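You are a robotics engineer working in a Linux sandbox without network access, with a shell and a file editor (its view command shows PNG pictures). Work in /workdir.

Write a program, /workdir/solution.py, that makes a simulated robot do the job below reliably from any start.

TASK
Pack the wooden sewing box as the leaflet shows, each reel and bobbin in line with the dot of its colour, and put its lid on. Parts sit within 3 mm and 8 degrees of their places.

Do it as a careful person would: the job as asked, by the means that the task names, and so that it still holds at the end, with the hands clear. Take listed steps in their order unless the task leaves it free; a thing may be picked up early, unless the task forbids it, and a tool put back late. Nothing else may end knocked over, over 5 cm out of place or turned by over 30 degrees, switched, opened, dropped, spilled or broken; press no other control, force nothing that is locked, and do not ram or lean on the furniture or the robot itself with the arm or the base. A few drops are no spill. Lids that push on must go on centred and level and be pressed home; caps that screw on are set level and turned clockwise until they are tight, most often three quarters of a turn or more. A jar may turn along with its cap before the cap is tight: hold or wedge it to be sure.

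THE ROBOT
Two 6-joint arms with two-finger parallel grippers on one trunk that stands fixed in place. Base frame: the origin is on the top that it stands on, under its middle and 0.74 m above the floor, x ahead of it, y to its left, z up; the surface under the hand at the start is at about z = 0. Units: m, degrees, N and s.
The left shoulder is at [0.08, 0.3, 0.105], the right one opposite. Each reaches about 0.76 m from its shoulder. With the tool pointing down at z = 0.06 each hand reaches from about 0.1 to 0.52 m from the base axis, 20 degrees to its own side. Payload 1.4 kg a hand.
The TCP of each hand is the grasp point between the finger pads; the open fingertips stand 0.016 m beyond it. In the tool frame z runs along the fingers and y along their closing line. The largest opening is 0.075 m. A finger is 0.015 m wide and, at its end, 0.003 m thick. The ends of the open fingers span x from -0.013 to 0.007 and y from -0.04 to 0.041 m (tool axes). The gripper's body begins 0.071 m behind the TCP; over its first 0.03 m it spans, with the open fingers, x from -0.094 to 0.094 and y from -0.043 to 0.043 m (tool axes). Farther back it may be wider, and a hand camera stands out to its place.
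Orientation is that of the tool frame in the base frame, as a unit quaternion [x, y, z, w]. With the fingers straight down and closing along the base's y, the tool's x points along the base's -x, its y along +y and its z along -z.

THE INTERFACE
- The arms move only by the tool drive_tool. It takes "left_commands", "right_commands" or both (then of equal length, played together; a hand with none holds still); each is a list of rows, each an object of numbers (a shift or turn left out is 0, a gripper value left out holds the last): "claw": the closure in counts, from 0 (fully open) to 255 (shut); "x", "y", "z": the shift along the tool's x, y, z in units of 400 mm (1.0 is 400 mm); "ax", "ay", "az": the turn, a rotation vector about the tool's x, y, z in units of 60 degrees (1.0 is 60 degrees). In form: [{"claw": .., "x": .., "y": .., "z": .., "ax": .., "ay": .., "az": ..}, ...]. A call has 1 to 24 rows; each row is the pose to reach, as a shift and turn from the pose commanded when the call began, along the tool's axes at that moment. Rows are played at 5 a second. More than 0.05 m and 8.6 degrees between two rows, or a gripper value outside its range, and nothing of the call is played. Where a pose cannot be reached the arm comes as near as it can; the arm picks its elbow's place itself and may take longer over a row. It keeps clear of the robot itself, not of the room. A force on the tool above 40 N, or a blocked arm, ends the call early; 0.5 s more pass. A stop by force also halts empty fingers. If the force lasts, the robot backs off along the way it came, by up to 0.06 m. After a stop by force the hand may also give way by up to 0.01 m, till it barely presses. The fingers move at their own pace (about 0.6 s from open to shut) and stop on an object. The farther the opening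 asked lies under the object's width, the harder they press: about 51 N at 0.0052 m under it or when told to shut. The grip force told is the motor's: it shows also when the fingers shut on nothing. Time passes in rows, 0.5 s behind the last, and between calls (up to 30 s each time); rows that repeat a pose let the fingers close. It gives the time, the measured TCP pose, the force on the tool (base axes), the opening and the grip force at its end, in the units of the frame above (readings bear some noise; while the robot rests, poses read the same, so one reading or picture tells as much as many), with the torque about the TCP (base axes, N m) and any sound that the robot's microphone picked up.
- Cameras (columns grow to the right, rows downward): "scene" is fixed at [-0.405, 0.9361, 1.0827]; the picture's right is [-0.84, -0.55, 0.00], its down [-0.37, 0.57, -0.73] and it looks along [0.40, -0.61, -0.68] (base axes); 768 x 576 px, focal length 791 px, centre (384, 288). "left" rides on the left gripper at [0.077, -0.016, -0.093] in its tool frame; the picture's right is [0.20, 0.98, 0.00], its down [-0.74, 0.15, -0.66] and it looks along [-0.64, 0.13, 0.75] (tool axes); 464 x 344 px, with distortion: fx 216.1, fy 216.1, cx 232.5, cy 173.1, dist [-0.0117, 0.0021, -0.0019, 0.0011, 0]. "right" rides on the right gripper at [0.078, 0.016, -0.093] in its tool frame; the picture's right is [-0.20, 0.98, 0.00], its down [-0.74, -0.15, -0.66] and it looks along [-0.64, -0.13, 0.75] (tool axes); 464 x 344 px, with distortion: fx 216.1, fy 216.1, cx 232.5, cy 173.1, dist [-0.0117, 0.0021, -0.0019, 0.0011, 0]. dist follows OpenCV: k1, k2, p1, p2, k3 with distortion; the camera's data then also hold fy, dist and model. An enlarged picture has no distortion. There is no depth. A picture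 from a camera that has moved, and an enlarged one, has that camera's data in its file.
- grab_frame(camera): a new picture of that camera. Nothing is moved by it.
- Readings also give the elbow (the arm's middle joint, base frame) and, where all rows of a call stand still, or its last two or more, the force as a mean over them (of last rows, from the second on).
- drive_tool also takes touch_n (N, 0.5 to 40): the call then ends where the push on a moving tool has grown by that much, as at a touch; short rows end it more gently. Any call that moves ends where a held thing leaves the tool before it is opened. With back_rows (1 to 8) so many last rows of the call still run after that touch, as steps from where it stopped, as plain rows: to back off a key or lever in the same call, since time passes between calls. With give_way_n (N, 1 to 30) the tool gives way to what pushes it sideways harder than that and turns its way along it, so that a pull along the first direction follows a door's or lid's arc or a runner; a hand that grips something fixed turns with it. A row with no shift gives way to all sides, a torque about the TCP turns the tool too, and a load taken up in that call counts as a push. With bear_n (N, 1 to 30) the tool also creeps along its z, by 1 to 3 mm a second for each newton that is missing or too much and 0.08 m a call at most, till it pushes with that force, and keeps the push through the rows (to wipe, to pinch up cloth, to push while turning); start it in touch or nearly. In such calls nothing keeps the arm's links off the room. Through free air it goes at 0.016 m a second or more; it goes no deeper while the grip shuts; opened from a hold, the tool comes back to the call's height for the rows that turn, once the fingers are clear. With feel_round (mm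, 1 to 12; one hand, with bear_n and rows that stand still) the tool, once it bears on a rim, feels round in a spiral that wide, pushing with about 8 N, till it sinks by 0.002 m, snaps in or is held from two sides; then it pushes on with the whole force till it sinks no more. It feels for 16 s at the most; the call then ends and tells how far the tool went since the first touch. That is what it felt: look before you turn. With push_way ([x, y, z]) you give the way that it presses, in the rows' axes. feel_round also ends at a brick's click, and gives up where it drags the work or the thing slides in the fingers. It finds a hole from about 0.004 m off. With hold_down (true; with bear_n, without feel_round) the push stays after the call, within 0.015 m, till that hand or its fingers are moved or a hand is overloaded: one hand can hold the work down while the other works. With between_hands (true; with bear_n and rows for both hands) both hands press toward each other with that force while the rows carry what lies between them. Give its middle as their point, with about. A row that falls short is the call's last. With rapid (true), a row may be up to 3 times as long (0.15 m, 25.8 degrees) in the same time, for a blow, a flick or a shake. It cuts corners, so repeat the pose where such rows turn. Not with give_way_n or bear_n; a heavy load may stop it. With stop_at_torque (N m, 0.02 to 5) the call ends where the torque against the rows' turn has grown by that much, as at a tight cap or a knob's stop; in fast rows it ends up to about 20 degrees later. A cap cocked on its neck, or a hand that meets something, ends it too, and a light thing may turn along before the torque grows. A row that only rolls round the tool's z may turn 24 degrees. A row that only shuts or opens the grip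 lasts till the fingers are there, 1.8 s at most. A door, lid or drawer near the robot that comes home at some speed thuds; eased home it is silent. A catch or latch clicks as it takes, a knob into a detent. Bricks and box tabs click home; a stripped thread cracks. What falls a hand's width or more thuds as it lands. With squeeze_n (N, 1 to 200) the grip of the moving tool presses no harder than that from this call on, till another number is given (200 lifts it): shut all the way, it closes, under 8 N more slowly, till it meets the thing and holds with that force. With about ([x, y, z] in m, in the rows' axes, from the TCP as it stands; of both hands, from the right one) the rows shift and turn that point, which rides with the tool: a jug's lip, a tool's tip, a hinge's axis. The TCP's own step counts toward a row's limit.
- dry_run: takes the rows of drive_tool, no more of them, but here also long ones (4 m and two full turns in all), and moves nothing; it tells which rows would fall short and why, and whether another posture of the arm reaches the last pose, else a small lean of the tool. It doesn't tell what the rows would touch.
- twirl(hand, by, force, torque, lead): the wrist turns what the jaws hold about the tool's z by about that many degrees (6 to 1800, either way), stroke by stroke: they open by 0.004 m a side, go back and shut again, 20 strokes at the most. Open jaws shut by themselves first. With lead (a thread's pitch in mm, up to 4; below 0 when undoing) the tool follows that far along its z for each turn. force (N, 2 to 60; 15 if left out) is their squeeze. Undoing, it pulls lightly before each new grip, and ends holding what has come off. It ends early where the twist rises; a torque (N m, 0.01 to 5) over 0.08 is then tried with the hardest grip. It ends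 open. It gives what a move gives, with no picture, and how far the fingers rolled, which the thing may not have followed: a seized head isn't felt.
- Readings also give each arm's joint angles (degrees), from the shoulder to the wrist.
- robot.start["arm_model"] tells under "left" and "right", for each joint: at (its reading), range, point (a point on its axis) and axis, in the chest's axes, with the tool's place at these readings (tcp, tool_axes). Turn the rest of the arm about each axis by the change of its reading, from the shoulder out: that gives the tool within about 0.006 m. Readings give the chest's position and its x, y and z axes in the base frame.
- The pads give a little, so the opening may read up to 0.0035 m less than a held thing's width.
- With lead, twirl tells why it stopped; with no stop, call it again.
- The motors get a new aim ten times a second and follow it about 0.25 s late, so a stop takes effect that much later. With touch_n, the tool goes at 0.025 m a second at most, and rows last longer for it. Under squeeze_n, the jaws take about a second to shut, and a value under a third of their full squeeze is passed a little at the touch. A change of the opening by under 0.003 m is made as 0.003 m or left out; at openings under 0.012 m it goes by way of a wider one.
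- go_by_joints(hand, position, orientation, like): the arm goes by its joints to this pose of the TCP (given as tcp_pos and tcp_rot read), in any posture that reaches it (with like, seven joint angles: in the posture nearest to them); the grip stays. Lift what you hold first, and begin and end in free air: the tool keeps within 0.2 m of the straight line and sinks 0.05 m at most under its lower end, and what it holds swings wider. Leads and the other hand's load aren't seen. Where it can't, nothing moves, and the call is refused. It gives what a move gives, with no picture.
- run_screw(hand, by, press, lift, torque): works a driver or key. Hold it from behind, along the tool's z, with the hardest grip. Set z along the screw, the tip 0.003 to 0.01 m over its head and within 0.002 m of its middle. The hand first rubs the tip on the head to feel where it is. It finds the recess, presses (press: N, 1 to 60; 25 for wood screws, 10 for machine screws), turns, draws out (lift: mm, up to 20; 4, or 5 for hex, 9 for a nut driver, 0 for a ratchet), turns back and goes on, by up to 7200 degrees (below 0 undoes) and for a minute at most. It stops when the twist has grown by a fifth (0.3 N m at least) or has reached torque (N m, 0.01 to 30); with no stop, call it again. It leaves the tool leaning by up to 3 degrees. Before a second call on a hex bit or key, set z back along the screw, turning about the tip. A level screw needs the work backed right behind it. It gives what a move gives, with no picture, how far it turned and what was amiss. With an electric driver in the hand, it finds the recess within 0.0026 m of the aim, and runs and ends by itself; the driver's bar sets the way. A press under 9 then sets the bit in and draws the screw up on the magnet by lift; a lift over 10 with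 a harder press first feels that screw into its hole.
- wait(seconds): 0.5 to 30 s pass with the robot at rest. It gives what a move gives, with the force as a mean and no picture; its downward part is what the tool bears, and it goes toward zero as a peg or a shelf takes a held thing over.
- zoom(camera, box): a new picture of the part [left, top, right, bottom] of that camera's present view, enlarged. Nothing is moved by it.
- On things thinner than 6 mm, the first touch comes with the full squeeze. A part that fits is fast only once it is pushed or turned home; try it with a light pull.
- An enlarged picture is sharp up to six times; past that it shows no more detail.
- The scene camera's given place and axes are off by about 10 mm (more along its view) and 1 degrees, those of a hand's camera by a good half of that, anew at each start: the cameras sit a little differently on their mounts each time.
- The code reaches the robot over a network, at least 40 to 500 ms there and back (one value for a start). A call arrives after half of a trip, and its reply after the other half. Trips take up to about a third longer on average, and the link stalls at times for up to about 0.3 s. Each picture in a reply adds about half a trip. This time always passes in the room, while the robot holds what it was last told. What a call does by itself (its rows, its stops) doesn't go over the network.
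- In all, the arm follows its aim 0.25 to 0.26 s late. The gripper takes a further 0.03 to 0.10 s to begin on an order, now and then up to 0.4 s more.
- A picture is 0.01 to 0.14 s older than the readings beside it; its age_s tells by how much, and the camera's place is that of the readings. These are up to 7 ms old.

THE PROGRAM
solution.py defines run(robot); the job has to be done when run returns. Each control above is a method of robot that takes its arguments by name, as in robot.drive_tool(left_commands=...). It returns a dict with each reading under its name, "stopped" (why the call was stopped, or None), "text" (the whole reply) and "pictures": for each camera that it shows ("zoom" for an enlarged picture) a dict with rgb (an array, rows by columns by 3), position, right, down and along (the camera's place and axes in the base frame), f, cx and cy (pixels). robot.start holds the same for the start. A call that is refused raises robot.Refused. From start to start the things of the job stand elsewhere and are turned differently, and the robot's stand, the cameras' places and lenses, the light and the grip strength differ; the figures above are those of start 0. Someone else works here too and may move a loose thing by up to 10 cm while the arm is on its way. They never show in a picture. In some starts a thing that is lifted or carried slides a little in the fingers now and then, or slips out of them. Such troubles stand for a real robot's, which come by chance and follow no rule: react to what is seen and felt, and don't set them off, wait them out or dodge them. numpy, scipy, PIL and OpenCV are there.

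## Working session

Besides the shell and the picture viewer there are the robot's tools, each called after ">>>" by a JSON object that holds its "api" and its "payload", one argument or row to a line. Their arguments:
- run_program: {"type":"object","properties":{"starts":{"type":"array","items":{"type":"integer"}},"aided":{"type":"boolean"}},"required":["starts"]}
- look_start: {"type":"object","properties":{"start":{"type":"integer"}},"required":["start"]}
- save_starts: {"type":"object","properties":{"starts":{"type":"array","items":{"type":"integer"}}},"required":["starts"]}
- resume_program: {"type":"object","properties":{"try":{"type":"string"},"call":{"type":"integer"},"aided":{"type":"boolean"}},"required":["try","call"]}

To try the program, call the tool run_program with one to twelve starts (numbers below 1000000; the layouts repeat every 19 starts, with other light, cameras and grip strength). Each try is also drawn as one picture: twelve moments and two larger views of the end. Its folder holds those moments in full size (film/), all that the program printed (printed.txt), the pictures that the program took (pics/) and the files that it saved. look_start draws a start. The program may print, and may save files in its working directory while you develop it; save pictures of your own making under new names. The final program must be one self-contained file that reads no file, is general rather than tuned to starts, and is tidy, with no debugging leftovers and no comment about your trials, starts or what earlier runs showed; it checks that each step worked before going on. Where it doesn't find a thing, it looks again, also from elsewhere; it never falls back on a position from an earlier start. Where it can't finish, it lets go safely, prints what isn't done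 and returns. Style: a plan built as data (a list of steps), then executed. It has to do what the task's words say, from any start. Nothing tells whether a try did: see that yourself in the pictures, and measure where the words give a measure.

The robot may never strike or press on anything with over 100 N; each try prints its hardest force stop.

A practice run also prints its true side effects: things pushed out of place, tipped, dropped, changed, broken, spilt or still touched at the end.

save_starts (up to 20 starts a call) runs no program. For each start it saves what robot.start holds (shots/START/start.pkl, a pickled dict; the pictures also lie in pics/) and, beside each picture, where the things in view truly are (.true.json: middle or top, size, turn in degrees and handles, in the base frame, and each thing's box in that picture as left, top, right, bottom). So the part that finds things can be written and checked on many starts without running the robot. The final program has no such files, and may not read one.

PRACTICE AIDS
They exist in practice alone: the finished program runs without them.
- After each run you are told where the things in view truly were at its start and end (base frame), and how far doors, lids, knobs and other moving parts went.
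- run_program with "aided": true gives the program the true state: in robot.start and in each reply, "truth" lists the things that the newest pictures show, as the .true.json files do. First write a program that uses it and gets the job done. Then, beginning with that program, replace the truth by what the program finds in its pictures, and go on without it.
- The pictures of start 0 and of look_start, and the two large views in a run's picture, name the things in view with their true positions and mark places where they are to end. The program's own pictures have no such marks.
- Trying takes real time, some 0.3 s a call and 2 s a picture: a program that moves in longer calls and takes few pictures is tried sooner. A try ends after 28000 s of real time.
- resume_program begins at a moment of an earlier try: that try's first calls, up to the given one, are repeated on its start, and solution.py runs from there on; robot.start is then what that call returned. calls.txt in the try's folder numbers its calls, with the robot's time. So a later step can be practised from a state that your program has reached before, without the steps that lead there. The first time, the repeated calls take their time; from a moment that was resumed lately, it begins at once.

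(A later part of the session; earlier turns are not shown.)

```bash
cd /workdir; cat solution.py; cat mod/geometry.py mod/shapes.py
```

```text
import sys,pickle,time; sys.path.insert(0,'/workdir/mod')
from skills import *
PROF=dict(cur=(1,[1,.5,.25,.08,0]),slow=(1.2,[1,1,.87,.75,.62,.5,.4,.3,.2,.12,.05,0]),step=(1.5,[1,1,0,0]),expo=(2,[1,1,.6,.36,.22,.13,.08,.04,.02,0]),
          dither=(1,[1,-.8,.62,-.48,.36,-.26,.18,-.1,0]),small=(.8,[1,1,.75,.5,.25,0]))
def run(robot):
    robot=Counted(robot);w=Packer(robot);t0=time.time();rng=np.random.default_rng(1)
    for arm in w.arms.values(): arm.follow([arm.q - np.array([0, 20, 0, 0, 0, 0]) * DEG])
    w.park(*SIDE);w.calibrate('left')
    w.belief.learn(w.picture('scene'), lambda x: np.eye(4), [STAND], [TABLE, POSTS])
    w.find_landmark('box', box_shape(), RIM * MM, BOX_AREA)
    box=w.belief.place('box')[:3,3];w.glance('left',box);w.glance('left',box,-.8);w.glance('left',box,.3,.1)
    arm=w.arms['left'];q0=arm.q.copy();log=[]
    def look():
        v=w.picture('left');w.belief.loosen(('left','play'),np.eye(6)*(.15*DEG)**2);w.align(v)
        return arm.aim.copy(),arm.q.copy(),inv(w.belief.place('box'))@w.belief.camera('left')@inv(M0)
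    M0=w.belief.place('left');B0=w.belief.place('box');w.surveyed=True
    down=w.belief.joints('left',shift(z=-7*MM)@arm.tool)-q0;sg=np.where(down<-.1*DEG,-1,1)
    for rep in range(7):
        for name,(amp,sh) in PROF.items():
            g=q0+rng.normal(0,.2*DEG,6)
            arm.play(g-sg*amp*DEG*np.array(sh)[:,None]);a=look()
            arm.play(g+down*np.array([.2,.4,.6,.8,.93,1])[:,None]);b=look()
            log.append((name,a,b))
    import copy;b=w.belief
    pickle.dump((log,b,B0,down,sg),open('sysid.pkl','wb'))
import contextlib
import dataclasses
import functools
import itertools

import cv2
import numpy as np
from scipy.linalg import block_diag
from scipy.optimize import linear_sum_assignment
from scipy.spatial import ConvexHull
from scipy.spatial.transform import Rotation

# ---------------------------------------------------------------- geometry

MM, DEG = 0.001, np.pi / 180
X, Y, Z = range(3)


def turn(axis, angle):
    """Poses turned about one axis; like shift, inv and apply it takes whole arrays."""
    T, i, j = np.tile(np.eye(4), (*np.shape(angle), 1, 1)), (axis + 1) % 3, (axis + 2) % 3
    T[..., i, i] = T[..., j, j] = np.cos(angle)
    T[..., j, i], T[..., i, j] = np.sin(angle), -np.sin(angle)
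    return T


def shift(x=0.0, y=0.0, z=0.0):
    T = np.tile(np.eye(4), (*np.broadcast(x, y, z).shape, 1, 1))
    T[..., X, 3], T[..., Y, 3], T[..., Z, 3] = x, y, z
    return T


def pose(rotation, position):
    T = shift(*np.transpose(position))
    T[..., :3, :3] = rotation.as_matrix()
    return T


def inv(T):
    return np.linalg.inv(T)


def apply(T, points):
    points = np.asarray(points)
    return points @ np.swapaxes(T[..., :3, :3], -1, -2) + (T[..., None, :3, 3] if points.ndim > 1 else T[..., :3, 3])


def dot(a, b):
    return np.einsum('...i,...i', a, b)


def length(v):
    return np.sqrt(dot(v, v))


def unit(v):
    return v / (length(v)[..., None] + 1e-12)


def angle_between(a, b):
    return np.arccos(np.clip(dot(a, b), -1, 1))


def twist(d, pivot):
    """The motion that shifts by d[:3] and turns by the rotation vector d[3:] about pivot."""
    return pose(Rotation.from_rotvec(d[..., 3:]), d[..., :3] + pivot) @ shift(*np.negative(pivot))


def untwist(T, pivot):
    return np.concatenate([apply(T, pivot) - pivot, Rotation.from_matrix(T[..., :3, :3]).as_rotvec()], -1)


def spread(mm, degrees):
    """The covariance of a twist."""
    return np.diag(np.r_[np.broadcast_to(mm, 3) * MM, np.broadcast_to(degrees, 3) * DEG] ** 2)


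# ---------------------------------------------------------------- the arms' build

SIDE = {'left': 1, 'right': -1}
SHOULDER = {hand: np.array([0.06, 0.3 * side, 0.105]) for hand, side in SIDE.items()}
LOWEST, HIGHEST = np.array([[-148, -88, 2, -88, -88, -118], [148, 118, 175, 88, 88, 118]]) * DEG
UPPER_ARM, FOREARM, FOREARM_RISE, WRIST = 0.264, 0.245, 0.06, 0.074
FLANGE = shift(0.1663, 0, -0.044) @ turn(Y, 90 * DEG)
LINKS = ((np.eye(4), Z), (shift(0.02), Y), (shift(z=UPPER_ARM) @ turn(Y, -90 * DEG), Y),
         (shift(FOREARM, 0, FOREARM_RISE), Y), (shift(WRIST), Z), (np.eye(4), X))
# Balls that enclose an arm: link, x, y, z, radius (mm). Link 6 is the tool.
BALLS = np.array([(0, 0, 0, -70, 48), (0, 12, 0, -10, 55), *((1, 0, 0, z, 40) for z in range(50, 240, 30)), (1, 0, 0, 264, 62),
                  (2, 10, 0, 45, 64), (2, 55, 0, 55, 58), *((2, x, 0, 60, 38) for x in range(95, 220, 30)), (2, 245, 0, 60, 52),
                  (3, 35, 0, 40, 48), (3, 74, 0, 60, 46), (4, 10, 0, 0, 42), (5, 55, 0, 0, 42), (6, -44, 0, -80, 55),
                  *((6, x, y, -68, 32) for x in (-72, -38, -4) for y in (-45, 45)), (6, -10, 27, -20, 38), (6, -10, -27, -20, 38),
                  (6, 20, 0, -118, 28), (6, 52, 0, -110, 26), (6, 83, 0, -100, 34)])
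POLE = np.array([(-0.365 * (z - 0.1), 0, z, 0.024) for z in np.arange(0.16, 0.66, 0.02)])
FOOT = np.array([(0, 0, z, 0.05) for z in np.arange(0, 0.045, 0.01)])


def link_poses(hand, q):
    poses, T = [], shift(*SHOULDER[hand])
    for i, (offset, axis) in enumerate(LINKS):
        T = T @ offset @ turn(axis, q[..., i])
        poses.append(T)
    return np.stack([*poses, T @ FLANGE], -3)


def forward(hand, q):
    return link_poses(hand, q)[..., -1, :, :]


def arm_balls(hand, q):
    T = link_poses(hand, q)[..., BALLS[:, 0], :3, :]
    centres = (T[..., :3] @ (BALLS[:, 1:4, None] * MM))[..., 0] + T[..., 3]
    return np.concatenate([centres, np.broadcast_to(BALLS[:, 4:] * MM, (*centres.shape[:-1], 1))], -1)


def inverse(hand, T):
    """The joint angles for tool poses; out of reach, the elbow's angle lies beyond its range."""
    T = shift(*-SHOULDER[hand]) @ T @ inv(FLANGE)
    base = np.arctan2(T[..., Y, 3], T[..., X, 3])
    T = turn(Z, -base) @ T
    pitch = np.arctan2(-T[..., Z, X], T[..., X, X])
    out, up = T[..., X, 3] - 0.02 - WRIST * np.cos(pitch), T[..., Z, 3] + WRIST * np.sin(pitch)
    fore = np.hypot(FOREARM, FOREARM_RISE)
    cosine = (out ** 2 + up ** 2 - UPPER_ARM ** 2 - fore ** 2) / (2 * UPPER_ARM * fore)
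    bend = np.arccos(np.clip(cosine, -1, 1))
    shoulder = np.arctan2(out, up) - np.arctan2(fore * np.sin(bend), UPPER_ARM + fore * np.cos(bend))
    elbow = bend + np.arctan2(FOREARM_RISE, FOREARM)
    return np.stack([base, shoulder, np.where(cosine < 1, elbow, -1.0), pitch - shoulder - elbow + np.pi / 2,
                     np.arcsin(np.clip(T[..., Y, X], -1, 1)), np.arctan2(-T[..., Y, Z], T[..., Y, Y])], -1)


def joint_room(q):
    """How far the joints are from their stops, and the elbow from being stretched."""
    return np.minimum(np.minimum(q - LOWEST, HIGHEST - q).min(-1), (q[..., 2] - 28 * DEG) / 2)
from geometry import *

# ---------------------------------------------------------------- shapes

PAINT = dict(wall=(165, 110, 70), beech=(228, 195, 145), felt=(52, 70, 70), table=(195, 195, 195), board=(150, 110, 80),
             lid=(195, 135, 85), white=(235, 235, 235), black=(50, 50, 55), red=(200, 55, 55), blue=(65, 105, 205),
             yellow=(225, 190, 50), pink=(240, 155, 200), green=(65, 140, 85), purple=(125, 70, 190), brass=(215, 145, 30),
             gold=(235, 190, 80), chalk=(150, 190, 245), steel=(200, 190, 185), grip=(55, 55, 58), bore=(70, 55, 40),
             plate=(85, 85, 92), foot=(140, 140, 142), paper=(240, 240, 240), ink=(110, 65, 35))
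PAINTS, RGB = list(PAINT), np.array(list(PAINT.values()), float)
THREADS = ('white', 'black', 'red', 'blue', 'yellow')


class Shape:
    """A rigid thing made of blocks (x0, x1, y0, y1, z0, z1, paint), upright rounds (x, y, z0, z1, r0, r1, bore, paint)
    and wedges (four corners, the four corners that they are joined to, paint), all in mm."""

    def __init__(self, blocks=(), rounds=(), wedges=(), pitch=2.0):
        self.blocks = np.sort(np.array([b[:6] for b in blocks], float).reshape(-1, 3, 2)) * MM
        self.rounds = np.array([r[:7] for r in rounds], float).reshape(-1, 7) * MM
        self.paints = np.array([PAINTS.index(s[-1]) for s in (*blocks, *rounds, *wedges)])
        self.hulls, planes, lines, circles, flanks = [], [], [], [], []
        for b in self.blocks:
            corners = np.array(list(itertools.product(*b)))
            self.hulls.append(corners)
            lines += [(corners[i], corners[i | bit]) for i in range(8) for bit in (1, 2, 4) if not i & bit]
        for x, y, z0, z1, r0, r1, bore in self.rounds:
            a = np.arange(16) * np.pi / 8
            self.hulls.append(np.vstack([np.c_[x + r * np.cos(a), y + r * np.sin(a), z + 0 * a] for z, r in ((z0, r0), (z1, r1))]))
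            circles += [(x, y, round(z, 3 if z1 - z0 < 0.3 * MM else 6), r) for z, r in ((z0, r0), (z1, r1), (z0, bore), (z1, bore)) if r > 0]
            n = round((z1 - z0) / MM / pitch * 1.5)
            flanks += [(x, y, z0 + t * (z1 - z0), r0 + t * (r1 - r0), (r1 - r0) / (z1 - z0)) for t in (np.arange(n) + 0.5) / max(n, 1)]
        for a, b, _ in wedges:
            a, b = np.array(a) * MM, np.array(b) * MM
            self.hulls.append(np.vstack([a, b]))
            planes.append(np.resize(ConvexHull(self.hulls[-1]).equations, (12, 4)))
            lines += [*zip(a, b), *zip(a, np.roll(a, 1, 0))]
        points, ways = [], []
        for p, q in lines:
            n = int(np.clip(length(q - p) / MM / pitch + 0.4, 1, 60))
            points.append(p + (q - p) * (np.arange(n)[:, None] + 0.5) / n)
            ways.append(np.tile(unit(q - p), (n, 1)))
        for x, y, z, r in sorted(set(circles)):
            a = np.linspace(0, 2 * np.pi, max(10, round(2 * np.pi * r / MM / pitch)), endpoint=False)
            points.append(np.c_[x + r * np.cos(a), y + r * np.sin(a), z + 0 * a])
            ways.append(np.c_[-np.sin(a), np.cos(a), 0 * a])
        self.points, self.ways, self.flanks = np.vstack(points), np.vstack(ways), np.array(flanks).reshape(-1, 5)
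        self.wedges, self.middles = np.array(planes), np.array([hull.mean(0) for hull in self.hulls])
        self.reaches = np.array([length(hull - hull.mean(0)).max() for hull in self.hulls])
        self.lo, self.hi = self.points.min(0), self.points.max(0)
        self.centre = (self.lo + self.hi) / 2
        self.radius = length(np.vstack(self.hulls) - self.centre).max()
        self.corners = np.array(list(itertools.product(*zip(self.lo, self.hi))))

    def edges(self, eye):
        """Points on the creases and on the outline as seen from eye, and the edges' directions there."""
        x, y, z, r, slope = self.flanks.T
        half = np.arccos(np.clip((r + slope * (eye[Z] - z)) / (np.hypot(eye[X] - x, eye[Y] - y) + 1e-9), -1, 1))
        points, ways = [self.points], [self.ways]
        for a in np.arctan2(eye[Y] - y, eye[X] - x) + np.array([half, -half]):
            points.append(np.c_[x + r * np.cos(a), y + r * np.sin(a), z])
            ways.append(unit(np.c_[slope * np.cos(a), slope * np.sin(a), np.ones(len(a))]))
        return np.vstack(points), np.vstack(ways)

    def hit(self, eye, rays):
        """Wherever rays meet the shape, the farthest first: which ray, how far, the normal and the paint."""
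        o = eye - self.middles
        piece, ray = np.nonzero((o @ rays.T) ** 2 > (dot(o, o) - self.reaches ** 2)[:, None])
        rays, first, found = np.where(np.abs(rays) < 1e-9, 1e-9, rays), 0, [(ray[:0], np.zeros(0), np.zeros((0, 3)), ray[:0])]
        for pieces, faces in ((self.blocks, block_faces), (self.rounds, round_faces), (self.wedges, wedge_faces)):
            some = slice(*np.searchsorted(piece, (first, first + len(pieces))))
            if some.stop > some.start:
                for t, met, normal, inner in faces(pieces[piece[some] - first], eye, rays[ray[some]]):
                    k = np.flatnonzero(met & (t > 0))
                    found.append((ray[some][k], t[k], normal(k), np.where(inner, PAINTS.index('bore'), self.paints[piece[some][k]])))
            first += len(pieces)
        ray, t, normal, paint = map(np.concatenate, zip(*found))
        order = np.argsort(-t)
        return ray[order], t[order], normal[order], paint[order]


def block_faces(blocks, eye, rays):
    t0, t1 = ((blocks[..., k] - eye).T / rays.T for k in (0, 1))
    near, far = np.minimum(t0, t1), np.maximum(t0, t1)
    t = np.maximum(np.maximum(near[X], near[Y]), near[Z])
    yield t, (t < far[X]) & (t < far[Y]) & (t < far[Z]), lambda k: -np.sign(rays[k]) * (near[:, k] == t[k]).T, False


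def round_faces(rounds, eye, rays):
    x, y, z0, z1, r0, r1, bore = rounds.T
    (u, v, w), x, y, z, half = rays.T, eye[X] - x, eye[Y] - y, eye[Z] - (z0 + z1) / 2, (z1 - z0) / 2
    t = (np.copysign(half, z) - z) / w
    rho = np.hypot(x + t * u, y + t * v)
    yield t, (rho >= bore) & (rho < np.where(z > 0, r1, r0)), lambda k: np.sign(z[k, None]) * (0, 0, 1), False
    cone = (r1 - r0) / (z1 - z0)
    for r, slope, root in (((r0 + r1) / 2 + cone * z, cone, -1), (bore, 0 * cone, 1)):
        a, b = u * u + v * v - (slope * w) ** 2, u * x + v * y - r * slope * w
        square = b * b - a * (x * x + y * y - r * r)
        t = (root * np.sqrt(np.abs(square)) - b) / (a + 1e-18)
        px, py = x + t * u, y + t * v
        yield (t, (square > 0) & (np.abs(z + t * w) < half),
               lambda k: unit(np.stack([-root * px[k], -root * py[k], -slope[k] * np.hypot(px[k], py[k])], 1)), root > 0 and bore.max() < 7.6 * MM)


def wedge_faces(planes, eye, rays):
    slope = dot(planes[..., :3], rays[:, None]) + 1e-12
    t = -(planes[..., :3] @ eye + planes[..., 3]) / slope
    near = np.where(slope < 0, t, 0).max(1)
    yield near, near < np.where(slope < 0, np.inf, t).min(1), lambda k: np.zeros((len(k), 3)), False


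class Body:
    def __init__(self, shape, T):
        self.shape, self.T = shape, T

    @property
    def centre(self):
        return self.T[:3, :3] @ self.shape.centre + self.T[:3, 3]

    @property
    def corners(self):
        return apply(self.T, self.shape.corners)


def cast(eye, rays, bodies):
    """What each ray meets first: the distance, which body, its paint and the colour that it should show."""
    n = len(rays)
    depth, who, paint, light = np.full(n, 9.0), np.full(n, -1), np.full(n, PAINTS.index('foot')), np.ones(n)
    o, radii = eye - np.array([body.centre for body in bodies]), np.array([body.shape.radius for body in bodies])
    within = (o @ rays.T) ** 2 > (dot(o, o) - radii ** 2)[:, None]
    for i in np.flatnonzero(within.any(1)):
        j, T = np.flatnonzero(within[i]), bodies[i].T
        ray, t, normal, coat = bodies[i].shape.hit((eye - T[:3, 3]) @ T[:3, :3], rays[j] @ T[:3, :3])
        near = t < depth[j[ray]]
        j = j[ray[near]]
        depth[j], who[j], paint[j], light[j] = t[near], i, coat[near], 0.5 + 0.5 * np.maximum(normal[near] @ T[Z, :3], -0.3)
    return depth, who, paint, RGB[paint] * light[:, None]


def buried(points, bodies, slack=2 * MM):
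    """The share of some points that lie well inside other bodies."""
    inside = np.zeros(len(points), bool)
    for body in bodies:
        P, (x, y, z0, z1, r0, r1, _) = apply(inv(body.T), points)[:, None], body.shape.rounds.T
        inside |= ((P > body.shape.blocks[..., 0] + slack) & (P < body.shape.blocks[..., 1] - slack)).all(2).any(1)
        inside |= ((np.hypot(P[..., X] - x, P[..., Y] - y) < np.minimum(r0, r1) - slack) & (P[..., Z] > z0 + slack) & (P[..., Z] < z1 - slack)).any(1)
    return inside.mean()


def frame(x, y, z0, z1, inner, outer, paint):
    """Four walls round a rectangle; inner and outer are half sizes."""
    return [block for s in (-1, 1) for block in (
        (x - outer[0], x + outer[0], y + s * inner[1], y + s * outer[1], z0, z1, paint),
        (x + s * inner[0], x + s * outer[0], y - inner[1], y + inner[1], z0, z1, paint))]


def lathe(*rounds):
    return Shape(rounds=[(0, 0, *r) for r in rounds], pitch=1.2)


QUARTERS = list(itertools.product((-1, 1), repeat=2))
FLOOR, SHELF, RIM = 8.6, 32.1, 68
COLUMNS, DOT_ROW = [-108 + 37 * i for i in range(5)], -41


@functools.cache
def box_shape(dots=()):
    blocks = [*frame(0, 0, 0, RIM, (130.2, 87.1), (138, 95), 'wall'), (-130.2, 130.2, -87.1, 87.1, 1, FLOOR, 'felt'),
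              (-130.2, 56, -87.1, -36.2, FLOOR, SHELF, 'beech'), *frame(100, -62, FLOOR, 22, (20.7, 4.7), (23.9, 7.9), 'beech'),
              *((64 + 3.25 * s, 64 + 6.7 * s, 82.3 * t, 87.1 * t, FLOOR, 54.7, 'wall') for s, t in QUARTERS)]
    rounds = [(-34, -2, FLOOR, 14.25, 27.7, 27.7, 24.6, 'beech'), (100, 52, FLOOR, 16.2, 23.7, 23.7, 20.55, 'beech'),
              (100, -26, FLOOR, 24.2, 11.6, 11.6, 8.45, 'beech'), (100, 6, FLOOR, 26.6, 8.5, 8.5, 0, 'beech'),
              (100, 6, 26.6, 35.5, 5.7, 5.7, 0, 'beech'), (100, 6, 35.5, 38.6, 5.7, 2.8, 0, 'beech')]
    for x in COLUMNS:
        rounds += [(x, 50, FLOOR, 33, 3.3, 3.3, 0, 'beech'), (x, 50, 33, 34.7, 3.3, 1.9, 0, 'beech'),
                   (x, -56, SHELF, 40.3, 2.55, 2.55, 0, 'beech'), (x, -56, 40.3, 41.3, 2.55, 1.3, 0, 'beech')]
    return Shape(blocks, rounds + [(x, DOT_ROW, SHELF, SHELF + 0.2, 4.4, 4.4, 0, dot) for x, dot in zip(COLUMNS, dots)])


TRAY = [(-139.9, 139.9, -119.8, 119.8, 0, 6, 'board'), *((135.4 * s, 139.9 * s, -119.8, 119.8, 6, 9.6, 'board') for s in (-1, 1))]
LID_BOARD = Shape(TRAY)
BOARD = Shape([*TRAY, *frame(9.9, 93.1, 6, 19.7, (4.7, 20.8), (8, 23.9), 'beech'),
               *((122 + 3.2 * s, 122 + 9 * s, 54.2 * t, 65.8 * t, 6, 19.5, 'beech') for s, t in QUARTERS)],
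              [(9.9, 31.1, 6, 18, 11.9, 11.9, 8.8, 'beech'),
               *((x, y, 6, 11.5, 2.1, 2.1, 0, 'beech') for x, y in ((-110, 31), (-110, -31), (-110, -93), (-50, 31), (-50, -93)))])
LEAFLET = Shape([*((x, x + 27, -210, 210, -2, 0, 'paper') for x in range(0, 297, 27)), (14, 81, -186, -86, 0, 0.2, 'ink')], pitch=4)
TABLE = Body(Shape([(-55, 800, -900, 1200, -30, 0, 'table')], pitch=100), np.eye(4))
STAND = Body(Shape([(24.6, 94.8, 200.7 * s, 400 * s, 0, 2, 'plate') for s in (-1, 1)], [(0, 0, 0, 44, 50, 50, 0, 'foot')]), np.eye(4))
POSTS = Body(Shape(rounds=[(0, 0, 44, 68, 43, 43, 0, 'grip'), (0, 0, 68, 108, 34, 30, 0, 'grip'), (-10, 0, 108, 175, 26, 26, 0, 'grip'),
                           *((60, 300 * s, 2, 140, 42, 42, 0, 'grip') for s in (-1, 1))]), np.eye(4))

# A finger's sections along the tool's z: z, back, front, thickness (mm).
FINGER = np.array([(16, -5.2, 4.6, 1.1), (13.4, -8.5, 7.1, 2.1), (-6.7, -24.2, 7, 5.3), (-20, -31.6, 7.8, 8.8),
                   (-42, -45.1, 9, 17.3), (-53, -60, 10, 22.5), (-61, -88, 11, 27.5), (-72, -88, 11, 27.5)])
PALM = Shape([(-94, 8, -43, 43, -95, -70, 'grip')], pitch=20)


@functools.cache
def finger_shape(side, sections=len(FINGER)):
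    rings = [[(back, 0, z), (front, 0, z), (front, side * thick, z), (back + 0.3 * thick, 0.7 * side * thick, z)]
             for z, back, front, thick in FINGER[:sections]]
    return Shape(wedges=[(a, b, 'grip') for a, b in zip(rings, rings[1:])], pitch=1.0)


def fingers(tool, opening, sections=len(FINGER)):
    return [Body(finger_shape(side, sections), tool @ shift(y=side * opening / 2)) for side in (-1, 1)]


def reel_shape(thread):
    return lathe((0, 1, 14.4, 15, 3.9, 'beech'), (1, 3, 15, 15, 3.9, 'beech'), (3, 41, 14.25, 14.25, 3.9, thread), (41, 43, 15, 15, 3.9, 'beech'),
                 (43, 44, 15, 14.4, 3.9, 'beech'), (44, 44.1, 12.5, 12.5, 4.5, thread), (-0.1, 0, 12.5, 12.5, 4.5, thread))


def bobbin_shape(thread):
    return lathe((0, 0.8, 10.27, 10.27, 3.1, thread), (0.8, 10.8, 9.5, 9.5, 3.1, thread), (10.8, 11.6, 10.27, 10.27, 3.1, thread))


DOME = [(23.5 + 18 * np.sin(a), 19.3 * np.cos(a)) for a in np.linspace(0, 88, 9) * DEG]
CUSHION = lathe((0, 1, 19.2, 20, 0, 'beech'), (1, 23.5, 20, 20, 0, 'beech'),
                *((z0, z1, r0, r1, 0, 'green') for (z0, r0), (z1, r1) in zip(DOME, DOME[1:])))
TAPE = lathe((0, 2, 22, 24, 0, 'pink'), (2, 16, 24, 24, 0, 'pink'), (16, 18, 24, 22, 0, 'pink'), (18, 18.1, 7, 7, 0, 'white'))
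TUBE = lathe((0, 1, 7, 7.9, 0, 'purple'), (1, 24, 7.9, 7.9, 0, 'purple'), (24, 28, 7.9, 7.9, 0, 'steel'), (28, 51, 7.9, 7.9, 0, 'purple'),
             (51, 52, 7.9, 7, 0, 'purple'))
THIMBLE = lathe((0, 2, 9.1, 9.1, 7.5, 'brass'), (2, 4, 9.1, 8.5, 7.3, 'brass'), (4, 18, 8.5, 7.6, 6.5, 'brass'), (18, 21.1, 7.6, 6, 0, 'brass'),
                (21.1, 22, 6, 0.1, 0, 'gold'))
CHALK = Shape([(-19.6, 19.6, -3.9, 3.9, 0, 39.8, 'chalk')], pitch=1.0)
DIVIDER = Shape([(-86.4, 86.4, -2.4, 2.4, 0, 50, 'beech')], pitch=1.5)
LID = Shape([(-129, 129, -86, 86, 0, 6, 'beech'), (-138, 138, -95, 95, 6, 12, 'lid'), (-30, 30, -8, 8, 12, 36, 'beech')])
```

```bash
cd /workdir; cat mod/vision.py mod/belief.py
```

```text
from shapes import *

# ---------------------------------------------------------------- pictures

# What a paint may look like in any light: ramps of hue (degrees), saturation and brightness (1 is a well lit table).
ANY = (-1, -1, 9, 9)
LOOKS = dict(red=((340, 350, 369, 377), (0.12, 0.3, 9, 9), ANY), pink=((275, 300, 348, 358), (0.06, 0.16, 0.52, 0.62), (0.2, 0.3, 9, 9)),
             yellow=((37, 42, 64, 75), (0.3, 0.55, 9, 9), ANY), brass=((24, 31, 50, 58), (0.56, 0.72, 9, 9), (0.1, 0.2, 9, 9)),
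             gold=((30, 37, 58, 66), (0.25, 0.5, 9, 9), ANY), blue=((210, 219, 235, 247), (0.13, 0.4, 9, 9), (0.08, 0.15, 9, 9)),
             chalk=((185, 203, 224, 234), (0.1, 0.2, 0.42, 0.55), (0.3, 0.4, 9, 9)), green=((100, 120, 150, 163), (0.15, 0.33, 9, 9), ANY),
             purple=((245, 257, 290, 305), (0.2, 0.38, 9, 9), ANY), beech=((20, 28, 44, 54), (0.12, 0.25, 0.62, 0.74), (0.15, 0.3, 9, 9)),
             black=(None, (-1, -1, 0.2, 0.4), (-1, -1, 0.36, 0.52)), white=(None, (-1, -1, 0.16, 0.28), (0.25, 0.4, 9, 9)),
             bore=(None, ANY, (-1, -1, 0.48, 0.72)), lid=((8, 17, 42, 50), (0.12, 0.25, 9, 9), ANY))

ALIKE = dict(white=('table', 'paper', 'foot'), black=('grip', 'felt', 'plate'))


def ramp(x, limits):
    a, b, c, d = limits
    return np.clip(np.minimum((x - a) / (b - a + 1e-6), (d - x) / (d - c + 1e-6)), 0, 1)


def camera_pose(picture):
    return pose(Rotation.from_matrix(np.c_[picture['right'], picture['down'], picture['along']]), picture['position'])


def white_balance(rgb):
    """Channel gains that make the light, nearly grey parts of a picture grey."""
    pixels, gain = rgb[::4, ::4].reshape(-1, 3).astype(float), np.ones(3)
    pixels = pixels[(pixels.max(1) < 250) & (pixels.min(1) > 90)]
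    for limit in (0.25, 0.12, 0.08):
        grey = pixels[np.ptp(pixels * gain, axis=1) < limit * (pixels * gain).max(1)]
        if len(grey) > 50:
            gain = np.median(grey, 0).mean() / np.median(grey, 0)
    return gain


def sample(image, uv):
    flat = np.asarray(uv, np.float32).reshape(-1, 2)
    grid = np.vstack([flat, np.zeros((256 - len(flat) % 256, 2), np.float32)]).reshape(-1, 256, 2)
    out = cv2.remap(image, grid, None, cv2.INTER_LINEAR, borderMode=cv2.BORDER_REPLICATE)
    return out.reshape(-1, *image.shape[2:])[:len(flat)].reshape(*np.shape(uv)[:-1], *image.shape[2:])


class View:
    """A pinhole picture; T is the camera's pose (x right, y down, z along)."""

    def __init__(self, name, picture, gain):
        self.name = name
        rgb, self.f, self.c = picture['rgb'], picture['f'], np.array([picture['cx'], picture['cy']]) - 0.5
        if 'dist' in picture:
            rgb = cv2.undistort(rgb, np.array([[self.f, 0, self.c[0]], [0, picture['fy'], self.c[1]], [0, 0, 1]]), np.array(picture['dist']))
        self.rgb = cv2.GaussianBlur(np.minimum(rgb * gain, 255 * gain.min()).astype(np.float32), (0, 0), 0.6)
        self.T, self.size = camera_pose(picture), np.array(rgb.shape[1::-1])
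        self.hidden, self.maps = np.zeros(rgb.shape[:2], np.uint8), {}

    @property
    def eye(self):
        return self.T[:3, 3]

    def hsv(self):
        bright = max(np.percentile(self.rgb[::6, ::6].max(2), 90), 150)
        return cv2.split(cv2.cvtColor(self.rgb / np.float32(bright), cv2.COLOR_RGB2HSV))

    def likeness(self, paint):
        """How much each pixel looks like a paint, from 0 to 1."""
        if paint not in self.maps:
            (hue, saturation, value), (hues, saturations, values) = self.hsv, LOOKS[paint]
            self.maps[paint] = ramp(saturation, saturations) * ramp(value, values)
            if hues:
                self.maps[paint] *= ramp(np.where(hue < hues[0], hue + 360, hue), hues)
        return self.maps[paint]

    def project(self, points):
        Q = (points - self.eye) @ self.T[:3, :3]
        return Q[..., :2] / np.maximum(Q[..., 2:], MM) * self.f + self.c

    def rays(self, uv):
        return unit(np.concatenate([(uv - self.c) / self.f, np.ones((*uv.shape[:-1], 1))], -1)) @ self.T[:3, :3].T

    def pixels_per_metre(self, point):
        return self.f / max((point - self.eye) @ self.T[:3, Z], 0.02)

    def shows(self, uv, rim=3):
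        u = np.clip(np.round(uv), 0, self.size - 1).astype(int)
        return ((uv > rim) & (uv < self.size - 1 - rim)).all(-1) & (self.hidden[u[..., 1], u[..., 0]] == 0)

    def hide(self, balls):
        for ball in balls[(balls[:, :3] - self.eye) @ self.T[:3, Z] > balls[:, 3]]:
            centre = np.clip(self.project(ball[:3]), -2e4, 2e4).astype(int).tolist()
            cv2.circle(self.hidden, centre, int(ball[3] * self.pixels_per_metre(ball[:3])), 1, -1)

    def covered(self, bodies, grow):
        """The pixels that some bodies cover, grown by so many pixels."""
        mask, k = np.zeros_like(self.hidden), np.ones((2 * int(abs(grow)) + 1,) * 2)
        for hull in (apply(body.T, hull) for body in bodies for hull in body.shape.hulls):
            cv2.fillConvexPoly(mask, cv2.convexHull(np.clip(self.project(hull), -2e4, 2e4).astype(np.int32)), 1)
        return (cv2.dilate if grow > 0 else cv2.erode)(mask, k) > 0

    def rectified(self, image, area, height, step):
        """An image as seen from above, for things at one height; rows run along x, columns along y."""
        x, y = np.meshgrid(np.arange(*area[0], step), np.arange(*area[1], step), indexing='ij')
        points = np.dstack([x, y, np.full(x.shape, height)])
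        uv = self.project(points)
        return sample(image, uv), self.shows(uv), points


class Edges:
    """The edges of some bodies that a view should show, with the step in colour across them."""

    def __init__(self, view, bodies, others, most=1400):
        points, ways = zip(*(body.shape.edges(apply(inv(body.T), view.eye)) for body in bodies))
        P = np.vstack([apply(body.T, p) for body, p in zip(bodies, points)])
        ways = np.vstack([w @ body.T[:3, :3].T for body, w in zip(bodies, ways)])
        uv, far = view.project(P), length(P - view.eye)
        ways = view.project(P + 1e-4 * ways) - uv
        index = np.flatnonzero(view.shows(uv) & (length(ways) * far > 2e-5 * view.f))
        if len(index) > most:
            index = index[np.linspace(0, len(index) - 1, most).astype(int)]
        normal, far = unit(ways[index]) @ [[0, 1], [-1, 0]], far[index]
        probes = uv[index] + np.array([-1.5, -0.15, 0.15, 1.5])[:, None, None] * normal
        depth, who, paint, colour = (a.reshape(4, -1, *a.shape[1:]) for a in cast(view.eye, view.rays(probes).reshape(-1, 3), [*bodies, *others]))
        change = length(np.diff(colour, axis=0))
        good = (change[1] > 30) & (change[0] + change[2] < 0.3 * change[1]) & (np.abs(depth[1:3].min(0) - far) < 1.5 * MM + 3 * far / view.f)
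        self.index, self.P, self.normal, self.step = index[good], P[index[good]], normal[good], (colour[3] - colour[0])[good]
        self.crease = (paint[0] == paint[3])[good]

    def response(self, view, P, reach):
        """How well each place along each edge's normal, half a pixel apart, shows the expected step; shadows may turn a crease round."""
        uv = view.project(P)[:, None] + np.arange(-2 * reach - 2, 2 * reach + 3)[:, None] / 2 * self.normal[:, None]
        along = (self.normal @ [[0, 1], [-1, 0]])[:, None]
        profile = sum(sample(view.rgb, uv + k * along) for k in (-1, 0, 1)) / 3
        change = profile[:, 4:] - profile[:, :-4]
        size, agree = length(change), dot(change, unit(self.step)[:, None])
        agree = np.maximum(agree, -0.9 * agree * self.crease[:, None])
        return np.maximum(agree ** 2 / (size + 1e-6), 0.45 * size) * view.shows(uv[:, 2:-2], 1)

    def offsets(self, view, P, reach):
        """The offset along each normal of the best edge nearby, and a weight for it."""
        R = self.response(view, P, reach + 1)
        s, each = np.arange(R.shape[1]) / 2 - reach - 1, np.arange(len(R))
        peak = np.pad((R[:, 1:-1] >= R[:, :-2]) & (R[:, 1:-1] > R[:, 2:]), ((0, 0), (1, 1)))
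        k = np.clip((peak * R * np.exp(-0.5 * (s / reach) ** 2)).argmax(1), 1, len(s) - 2)
        a, b, c = (R[each, k + i] for i in (-1, 0, 1))
        return s[k] + np.clip(0.25 * (a - c) / (a - 2 * b + c - 1e-6), -0.25, 0.25), peak[each, k] * np.clip((b - 5) / 35, 0, 1)

    def jacobian(self, view, P, pivot):
        """Pixels along each normal for a shift and a turn about pivot."""
        Q = (P - view.eye) @ view.T[:3, :3]
        g = np.c_[self.normal, -(self.normal * Q[:, :2]).sum(1) / Q[:, Z]] * (view.f / Q[:, 2:]) @ view.T[:3, :3].T
        return np.c_[g, np.cross(P - pivot, g)]


def best_twist(score, cov, steps, first, later):
    """A random search for the twist with the best score(twists, stage) under a Gaussian prior; steps are the covariances of its stages."""
    rng, prior, best = np.random.default_rng(0), inv(cov + 1e-14 * np.eye(6)), np.zeros((1, 6))
    for stage, step in enumerate([1.2 * cov, *steps]):
        n = later if stage else first
        tried = np.vstack([best, best[rng.integers(len(best), size=n)] + rng.standard_normal((n, 6)) @ np.linalg.cholesky(step + 1e-14 * np.eye(6)).T])
        merit = score(tried, stage) - 0.005 * dot(tried @ prior, tried)
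        best = tried[np.argsort(-merit)[:max(3, int(later / 10 * 0.02 ** (stage / len(steps))))]]
    return best[0]


class Fit:
    """Moves bodies, all as one, onto their edges in a view, under a Gaussian prior cov on a twist about pivot.
    info and pull are what the picture tells of that twist; score is the share of the edges that it shows."""

    def __init__(self, view, bodies, others, pivot, cov):
        d, prior = np.zeros(6), np.linalg.inv(cov + 1e-14 * np.eye(6))
        self.motion, self.cov, self.score, self.count, edges, rest = np.eye(4), cov, 0.0, 0, None, None
        for reaches in ((), (3, 2), (2, 1.5)):
            M = twist(d, pivot)
            if not reaches or length(view.project(apply(M, rest)) - view.project(edges.P)).max() > 2.5:
                edges = Edges(view, [Body(b.shape, M @ b.T) for b in bodies], others)
                rest = apply(inv(M), edges.P)
            if len(rest) < 12:
                return
            if not reaches:
                d = self.search(view, edges, pivot, cov)
            for reach in reaches:
                P = apply(twist(d, pivot), rest)
                miss, weight = edges.offsets(view, P, int(np.ceil(reach)))
                J, step = edges.jacobian(view, P, pivot + d[:3]), np.zeros(6)
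                for _ in range(4):
                    w = weight / (1 + ((miss - J @ step) / (0.3 * reach)) ** 2) ** 2 / 0.6 ** 2
                    self.info = J.T @ (J * w[:, None])
                    step = np.linalg.solve(self.info + prior, J.T @ (w * miss) - prior @ d)
                d = untwist(twist(step, pivot + d[:3]) @ twist(d, pivot), pivot)
        self.motion, self.cov, self.pull = twist(d, pivot), np.linalg.inv(self.info + prior), (self.info + prior) @ d
        self.score, self.count = float(np.mean((weight > 0.1) & (np.abs(miss - J @ step) < 1))), len(miss)

    @staticmethod
    def search(view, edges, pivot, cov):
        pick = np.unique(np.linspace(0, len(edges.P) - 1, 350).astype(int))
        J = edges.jacobian(view, edges.P, pivot)[pick]
        wide = np.sqrt(np.percentile(dot(J @ cov, J), 90))
        reach = int(np.clip(3 * wide, 4, 70))
        R = edges.response(view, edges.P, reach)[pick]
        R = R * (R >= cv2.dilate(R, np.ones((1, 3))))
        R = (R ** 2 / (R ** 2 + (10 + 0.05 * length(edges.step[pick])[:, None]) ** 2)).astype(np.float32)
        blurs = np.geomspace(np.clip(wide / 2.5, 1, 8), 0.8, int(np.clip(3 + wide, 4, 10)))

        def score(twists, stage):
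            table = np.max([np.exp(-0.5 * r * r) * cv2.dilate(R, np.ones((1, 2 * int(2 * (r + 0.25) * blurs[stage]) + 1))) for r in np.arange(0, 2.4, 0.4)], 0)
            table = np.pad(table, ((0, 0), (1, 1)))
            k = np.clip(twists.astype(np.float32) @ (2 * J.T).astype(np.float32) + (2 * reach + 1.5), 0, 4 * reach + 2).astype(np.int32)
            return table.ravel()[k + np.arange(len(J)) * table.shape[1]].mean(1)

        steps = [inv(3 * inv(cov + 1e-14 * np.eye(6)) + J.T @ J / len(J) / (0.7 * blur) ** 2) for blur in blurs[1:]]
        return best_twist(score, cov, steps, int(np.clip(300 * wide, 400, 4000)), int(np.clip(100 * wide, 150, 700)))


class Patch:
    """Points on a body, with the paints that they should show, and points round it that should not show its colour.
    seen is the share of the body that nothing hides."""

    def __init__(self, view, body, others, colour):
        n, reach = 27, 1.3 * body.shape.radius * view.pixels_per_metre(body.centre)
        uv = view.project(body.centre) + np.dstack(np.meshgrid(*[np.linspace(-reach, reach, n)] * 2)).reshape(-1, 2)
        rays, far = view.rays(uv), length(body.centre - view.eye)
        depth, who, paint, _ = cast(view.eye, rays, [body])
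        behind, _, backdrop, _ = cast(view.eye, rays, others)
        on, shown = who == 0, view.shows(uv, 1)
        near = cv2.dilate(on.reshape(n, n).astype(np.uint8), cv2.getStructuringElement(cv2.MORPH_ELLIPSE, (5, 5))).ravel() > 0
        inside = on & shown & (depth < behind + 4 * MM)
        alike = np.isin(backdrop, [PAINTS.index(p) for p in (colour, *ALIKE.get(colour, ()))])
        around = near & ~on & shown & (behind > far - body.shape.radius) & ~alike
        self.view, self.body, self.seen = view, body, inside.sum() / max(on.sum(), 1)
        points, telling = view.eye + rays * np.where(on, depth, far)[:, None], np.where(alike & (paint == PAINTS.index(colour)), 0.03, 1.0)
        groups = [(PAINTS[p], inside & (paint == p)) for p in np.unique(paint[inside]) if PAINTS[p] in LOOKS]
        weights = np.array([np.sqrt(telling[group].sum()) * (1.6 if name == 'bore' else 1) for name, group in groups])
        self.groups = [(name, points[group], w / max(weights.sum(), 6)) for (name, group), w in zip(groups, weights)]
        if around.any():
            self.groups.append((colour, points[around], -0.8 * around.sum() / (near & ~on).sum()))

    def score(self, twists, stage=None):
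        M, total = twist(twists, self.body.centre), np.zeros(len(twists))
        for paint, P, weight in self.groups:
            total += weight * sample(self.view.likeness(paint), self.view.project(apply(M, P[::1 + len(P) // 60]))).mean(1)
        return total

    def search(self, cov, stages=4):
        d = best_twist(self.score, cov, [cov * 0.16 * 0.38 ** k for k in range(stages - 1)], 60 * stages, 25 * stages)
        return twist(d, self.body.centre) @ self.body.T, self.score(d[None])[0]


class Sighting:
    """Where a view shows a body near a guessed pose: by its edges and, if they are in doubt, by its colours first."""

    def __init__(self, view, body, others, colour, cov):
        self.quality, T = -1.0, body.T
        for attempt in range(3):
            start = Body(body.shape, Patch(view, body, others, colour).search(cov)[0] if attempt == 1 else T)
            fit = Fit(view, [start], others, start.centre, cov * (1, 0.5, 0.25)[attempt])
            found = Body(body.shape, fit.motion @ start.T)
            patch = Patch(view, found, others, colour)
            match = patch.score(np.zeros((1, 6)))[0]
            quality = (match + fit.score) / 2 * min(1, 0.4 + 1.2 * patch.seen)
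            if attempt == 0 or fit.score + 0.3 * match > self.score + 0.3 * self.match + 0.02:
                self.T = T = found.T
                self.cov, self.score, self.match, self.seen, self.quality = fit.cov, fit.score, match, patch.seen, quality
            if self.score > 0.8:
                break


def blobs(view, colour, radius, height, area, known, wooden, most):
    """Places where a patch of a colour, about so wide and so high, is not explained by the known bodies.
    Off the wooden bodies, white only tells by its shadows and its bore."""
    image = view.likeness(colour).copy()
    if colour == 'white':
        fine, value = max(0.8, 0.8 * MM * view.pixels_per_metre(np.r_[np.mean(area, 1), 0])), np.log(view.hsv[2] + 0.1)
        detail = np.abs(cv2.GaussianBlur(value, (0, 0), fine) - cv2.GaussianBlur(value, (0, 0), 2.5 * fine))
        image = np.where(view.covered(wooden, -2), image, np.clip(detail / 0.04 - 0.2, 0, 1) * ~view.covered([*wooden, *known], 3 * fine))
    image[view.covered(known, 1)] = 0
    step = 1.5 * MM
    image, shown, points = view.rectified(image, area, height, step)
    image = cv2.GaussianBlur(image * shown, (0, 0), 0.6 * radius / step) - cv2.GaussianBlur(image * shown, (0, 0), 1.6 * radius / step)
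    peaks = (image > 0.08) & shown & (image >= cv2.dilate(image, np.ones((int(1.5 * radius / step) * 2 + 1,) * 2)))
    return points[peaks][np.argsort(-image[peaks])[:most]]


def rectangles(view, half, height, area, most):
    """The likeliest poses of a wooden rectangle with these half sides that lies level at this height."""
    step = 2.5 * MM
    blur = max(0.5, 0.4 * step * view.pixels_per_metre(np.r_[np.mean(area, 1), 0]))
    image, shown, points = view.rectified(cv2.GaussianBlur(np.dstack([view.rgb, view.likeness('lid')]), (0, 0), blur), area, height, step)
    wood = cv2.dilate(image[..., 3], np.ones((3, 3))) * cv2.erode(shown.astype(np.uint8), np.ones((3, 3)))
    gradient = np.stack([cv2.Sobel(np.log(image[..., :3] + 20), -1, *order) / 8 for order in ((0, 1), (1, 0))], -1)
    gradient = np.take_along_axis(gradient, length(gradient).argmax(2)[..., None, None], 2)[:, :, 0]
    gradient = (gradient * (wood / (length(gradient) + 0.04))[..., None]).astype(np.float32)
    n, middle, found = int(np.hypot(*shown.shape)), np.array(shown.shape) / 2, []
    a, b = np.round(np.array(half) / step).astype(int)
    for yaw in np.arange(0, 180, 2.5) * DEG:
        R = turn(Z, yaw)[:2, :2]
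        back = np.c_[R, middle - R @ (n / 2, n / 2)]
        along, across = np.moveaxis(np.abs(cv2.warpAffine(gradient, back[::-1][:, [1, 0, 2]], (n, n), flags=cv2.WARP_INVERSE_MAP | cv2.INTER_LINEAR)
                                           @ R.astype(np.float32)), 2, 0)
        ends, sides = cv2.blur(np.maximum(along - 2 * across, 0), (2 * b + 1, 2)), cv2.blur(np.maximum(across - 2 * along, 0), (2, 2 * a + 1))
        total = sum(np.roll(np.sqrt(np.abs(line) + 0.02), k * s, axis) for line, k, axis in ((ends, a, 0), (sides, b, 1)) for s in (-1, 1))
        for _ in range(3):
            i, j = np.unravel_index(total.argmax(), total.shape)
            found.append((total[i, j], points[0, 0, :2] + back @ (i - 0.5, j - 0.5, 1) * step, yaw))
            total[max(i - 6, 0):i + 7, max(j - 6, 0):j + 7] = 0
    kept = []
    for _, place, yaw in sorted(found, key=lambda f: -f[0]):
        if all(length(place - p) > 0.015 or abs(np.sin(yaw - w)) > 0.12 for p, w in kept):
            kept.append((place, yaw))
    return [shift(*place) @ turn(Z, yaw) for place, yaw in kept[:most]]
from vision import *

# ---------------------------------------------------------------- where the cameras and hands truly are


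def read_pose(reply, hand):
    return pose(Rotation.from_quat(reply[hand + '_tcp_rot']), reply[hand + '_tcp_pos'])


class Belief:
    """A Kalman filter over what the readings leave open: the cameras' mounts, the arms' bases, their joints' zeros and
    play, and the places of the box and the board, which serve as landmarks. Joint angles are always those of the motors."""

    PLAY, MEMORY = 0.25 * DEG, 25 * DEG

    def __init__(self, start):
        priors = {'scene': spread(13, 1.1), 'box': spread(0, 0), 'board': spread(0, 0), 'load': spread(0, 0)}
        self.origin, self.q, self.shunned = {'scene': camera_pose(start['pictures']['scene'])}, {}, {hand: [] for hand in SIDE}
        for hand in SIDE:
            self.origin[hand] = inv(read_pose(start, hand)) @ camera_pose(start['pictures'][hand])
            self.q[hand] = inverse(hand, read_pose(start, hand))
            priors |= {hand: spread((5, 5, 8), 0.6), (hand, 'base'): spread(3, 0.15), (hand, 'zeros'): np.eye(6) * (1.7 * DEG) ** 2,
                       (hand, 'play'): np.eye(6) * self.PLAY ** 2}
        self.slot = {name: slice(6 * i, 6 * i + 6) for i, name in enumerate(priors)}
        self.x, self.P = np.zeros(6 * len(priors)), block_diag(*priors.values())

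    def state(self, name, x=None):
        return (self.x if x is None else x)[..., self.slot[name]]

    def place(self, name, x=None):
        """The pose of a landmark or of the scene camera, or that of a hand's camera on its tool."""
        return self.origin[name] @ twist(self.state(name, x), np.zeros(3))

    def base(self, hand, x=None):
        return twist(self.state((hand, 'base'), x), SHOULDER[hand])

    def offsets(self, hand, x=None):
        return self.state((hand, 'zeros'), x) + self.state((hand, 'play'), x)

    def tool(self, hand, q=None, x=None):
        return self.base(hand, x) @ forward(hand, (self.q[hand] if q is None else q) + self.offsets(hand, x))

    def joints(self, hand, T):
        return inverse(hand, inv(self.base(hand)) @ T) - self.offsets(hand)

    def balls(self, hand, q=None):
        return arm_balls(hand, (self.q[hand] if q is None else q) + self.offsets(hand))

    def camera(self, name, x=None):
        return self.tool(name, x=x) @ self.place(name, x) if name in SIDE else self.place(name, x)

    def loosen(self, name, cov, keep=1.0):
        s = self.slot[name]
        self.x[s] *= keep
        self.P[s] *= keep
        self.P[:, s] *= keep
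        self.P[s, s] += cov

    def moved(self, hand, q, shaken=0.0):
        way = length(q - self.q[hand])
        keep = np.exp(-way / self.MEMORY - 0.12 * (way > 0.05 * DEG) - shaken)
        self.loosen((hand, 'play'), np.eye(6) * (1 - keep ** 2) * self.PLAY ** 2, keep)
        self.q[hand] = q

    def put(self, name, T, cov):
        self.origin[name] = T
        self.loosen(name, cov, 0.0)

    def doubt(self, view, place, pivot):
        """How a thing at place(x) would seem to move in a view for a change of the state, and the covariance of that."""
        tried = self.x + 1e-5 * np.eye(len(self.x))
        H = untwist(self.camera(view.name) @ inv(self.camera(view.name, tried)) @ place(tried) @ inv(place(self.x)), pivot).T / 1e-5
        return H, H @ self.P @ H.T

    def learn(self, view, place, bodies, others, least=0.45, noise=spread(0.15, 0.06)):
        """Fits bodies that ride on place(x) in a view and, if enough of their edges show, takes that in."""
        view.T, pivot = self.camera(view.name), np.mean([body.centre for body in bodies], 0)
        H, S = self.doubt(view, place, pivot)
        S = S + noise
        fit = Fit(view, bodies, others, pivot, S)
        if fit.score >= least and fit.count >= 40:
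            K = self.P @ H.T @ inv(np.eye(6) + fit.info @ S)
            self.x = self.x + K @ fit.pull
            self.P -= K @ fit.info @ H @ self.P
            self.P = (self.P + self.P.T) / 2
            view.T = self.camera(view.name)
        return fit
```

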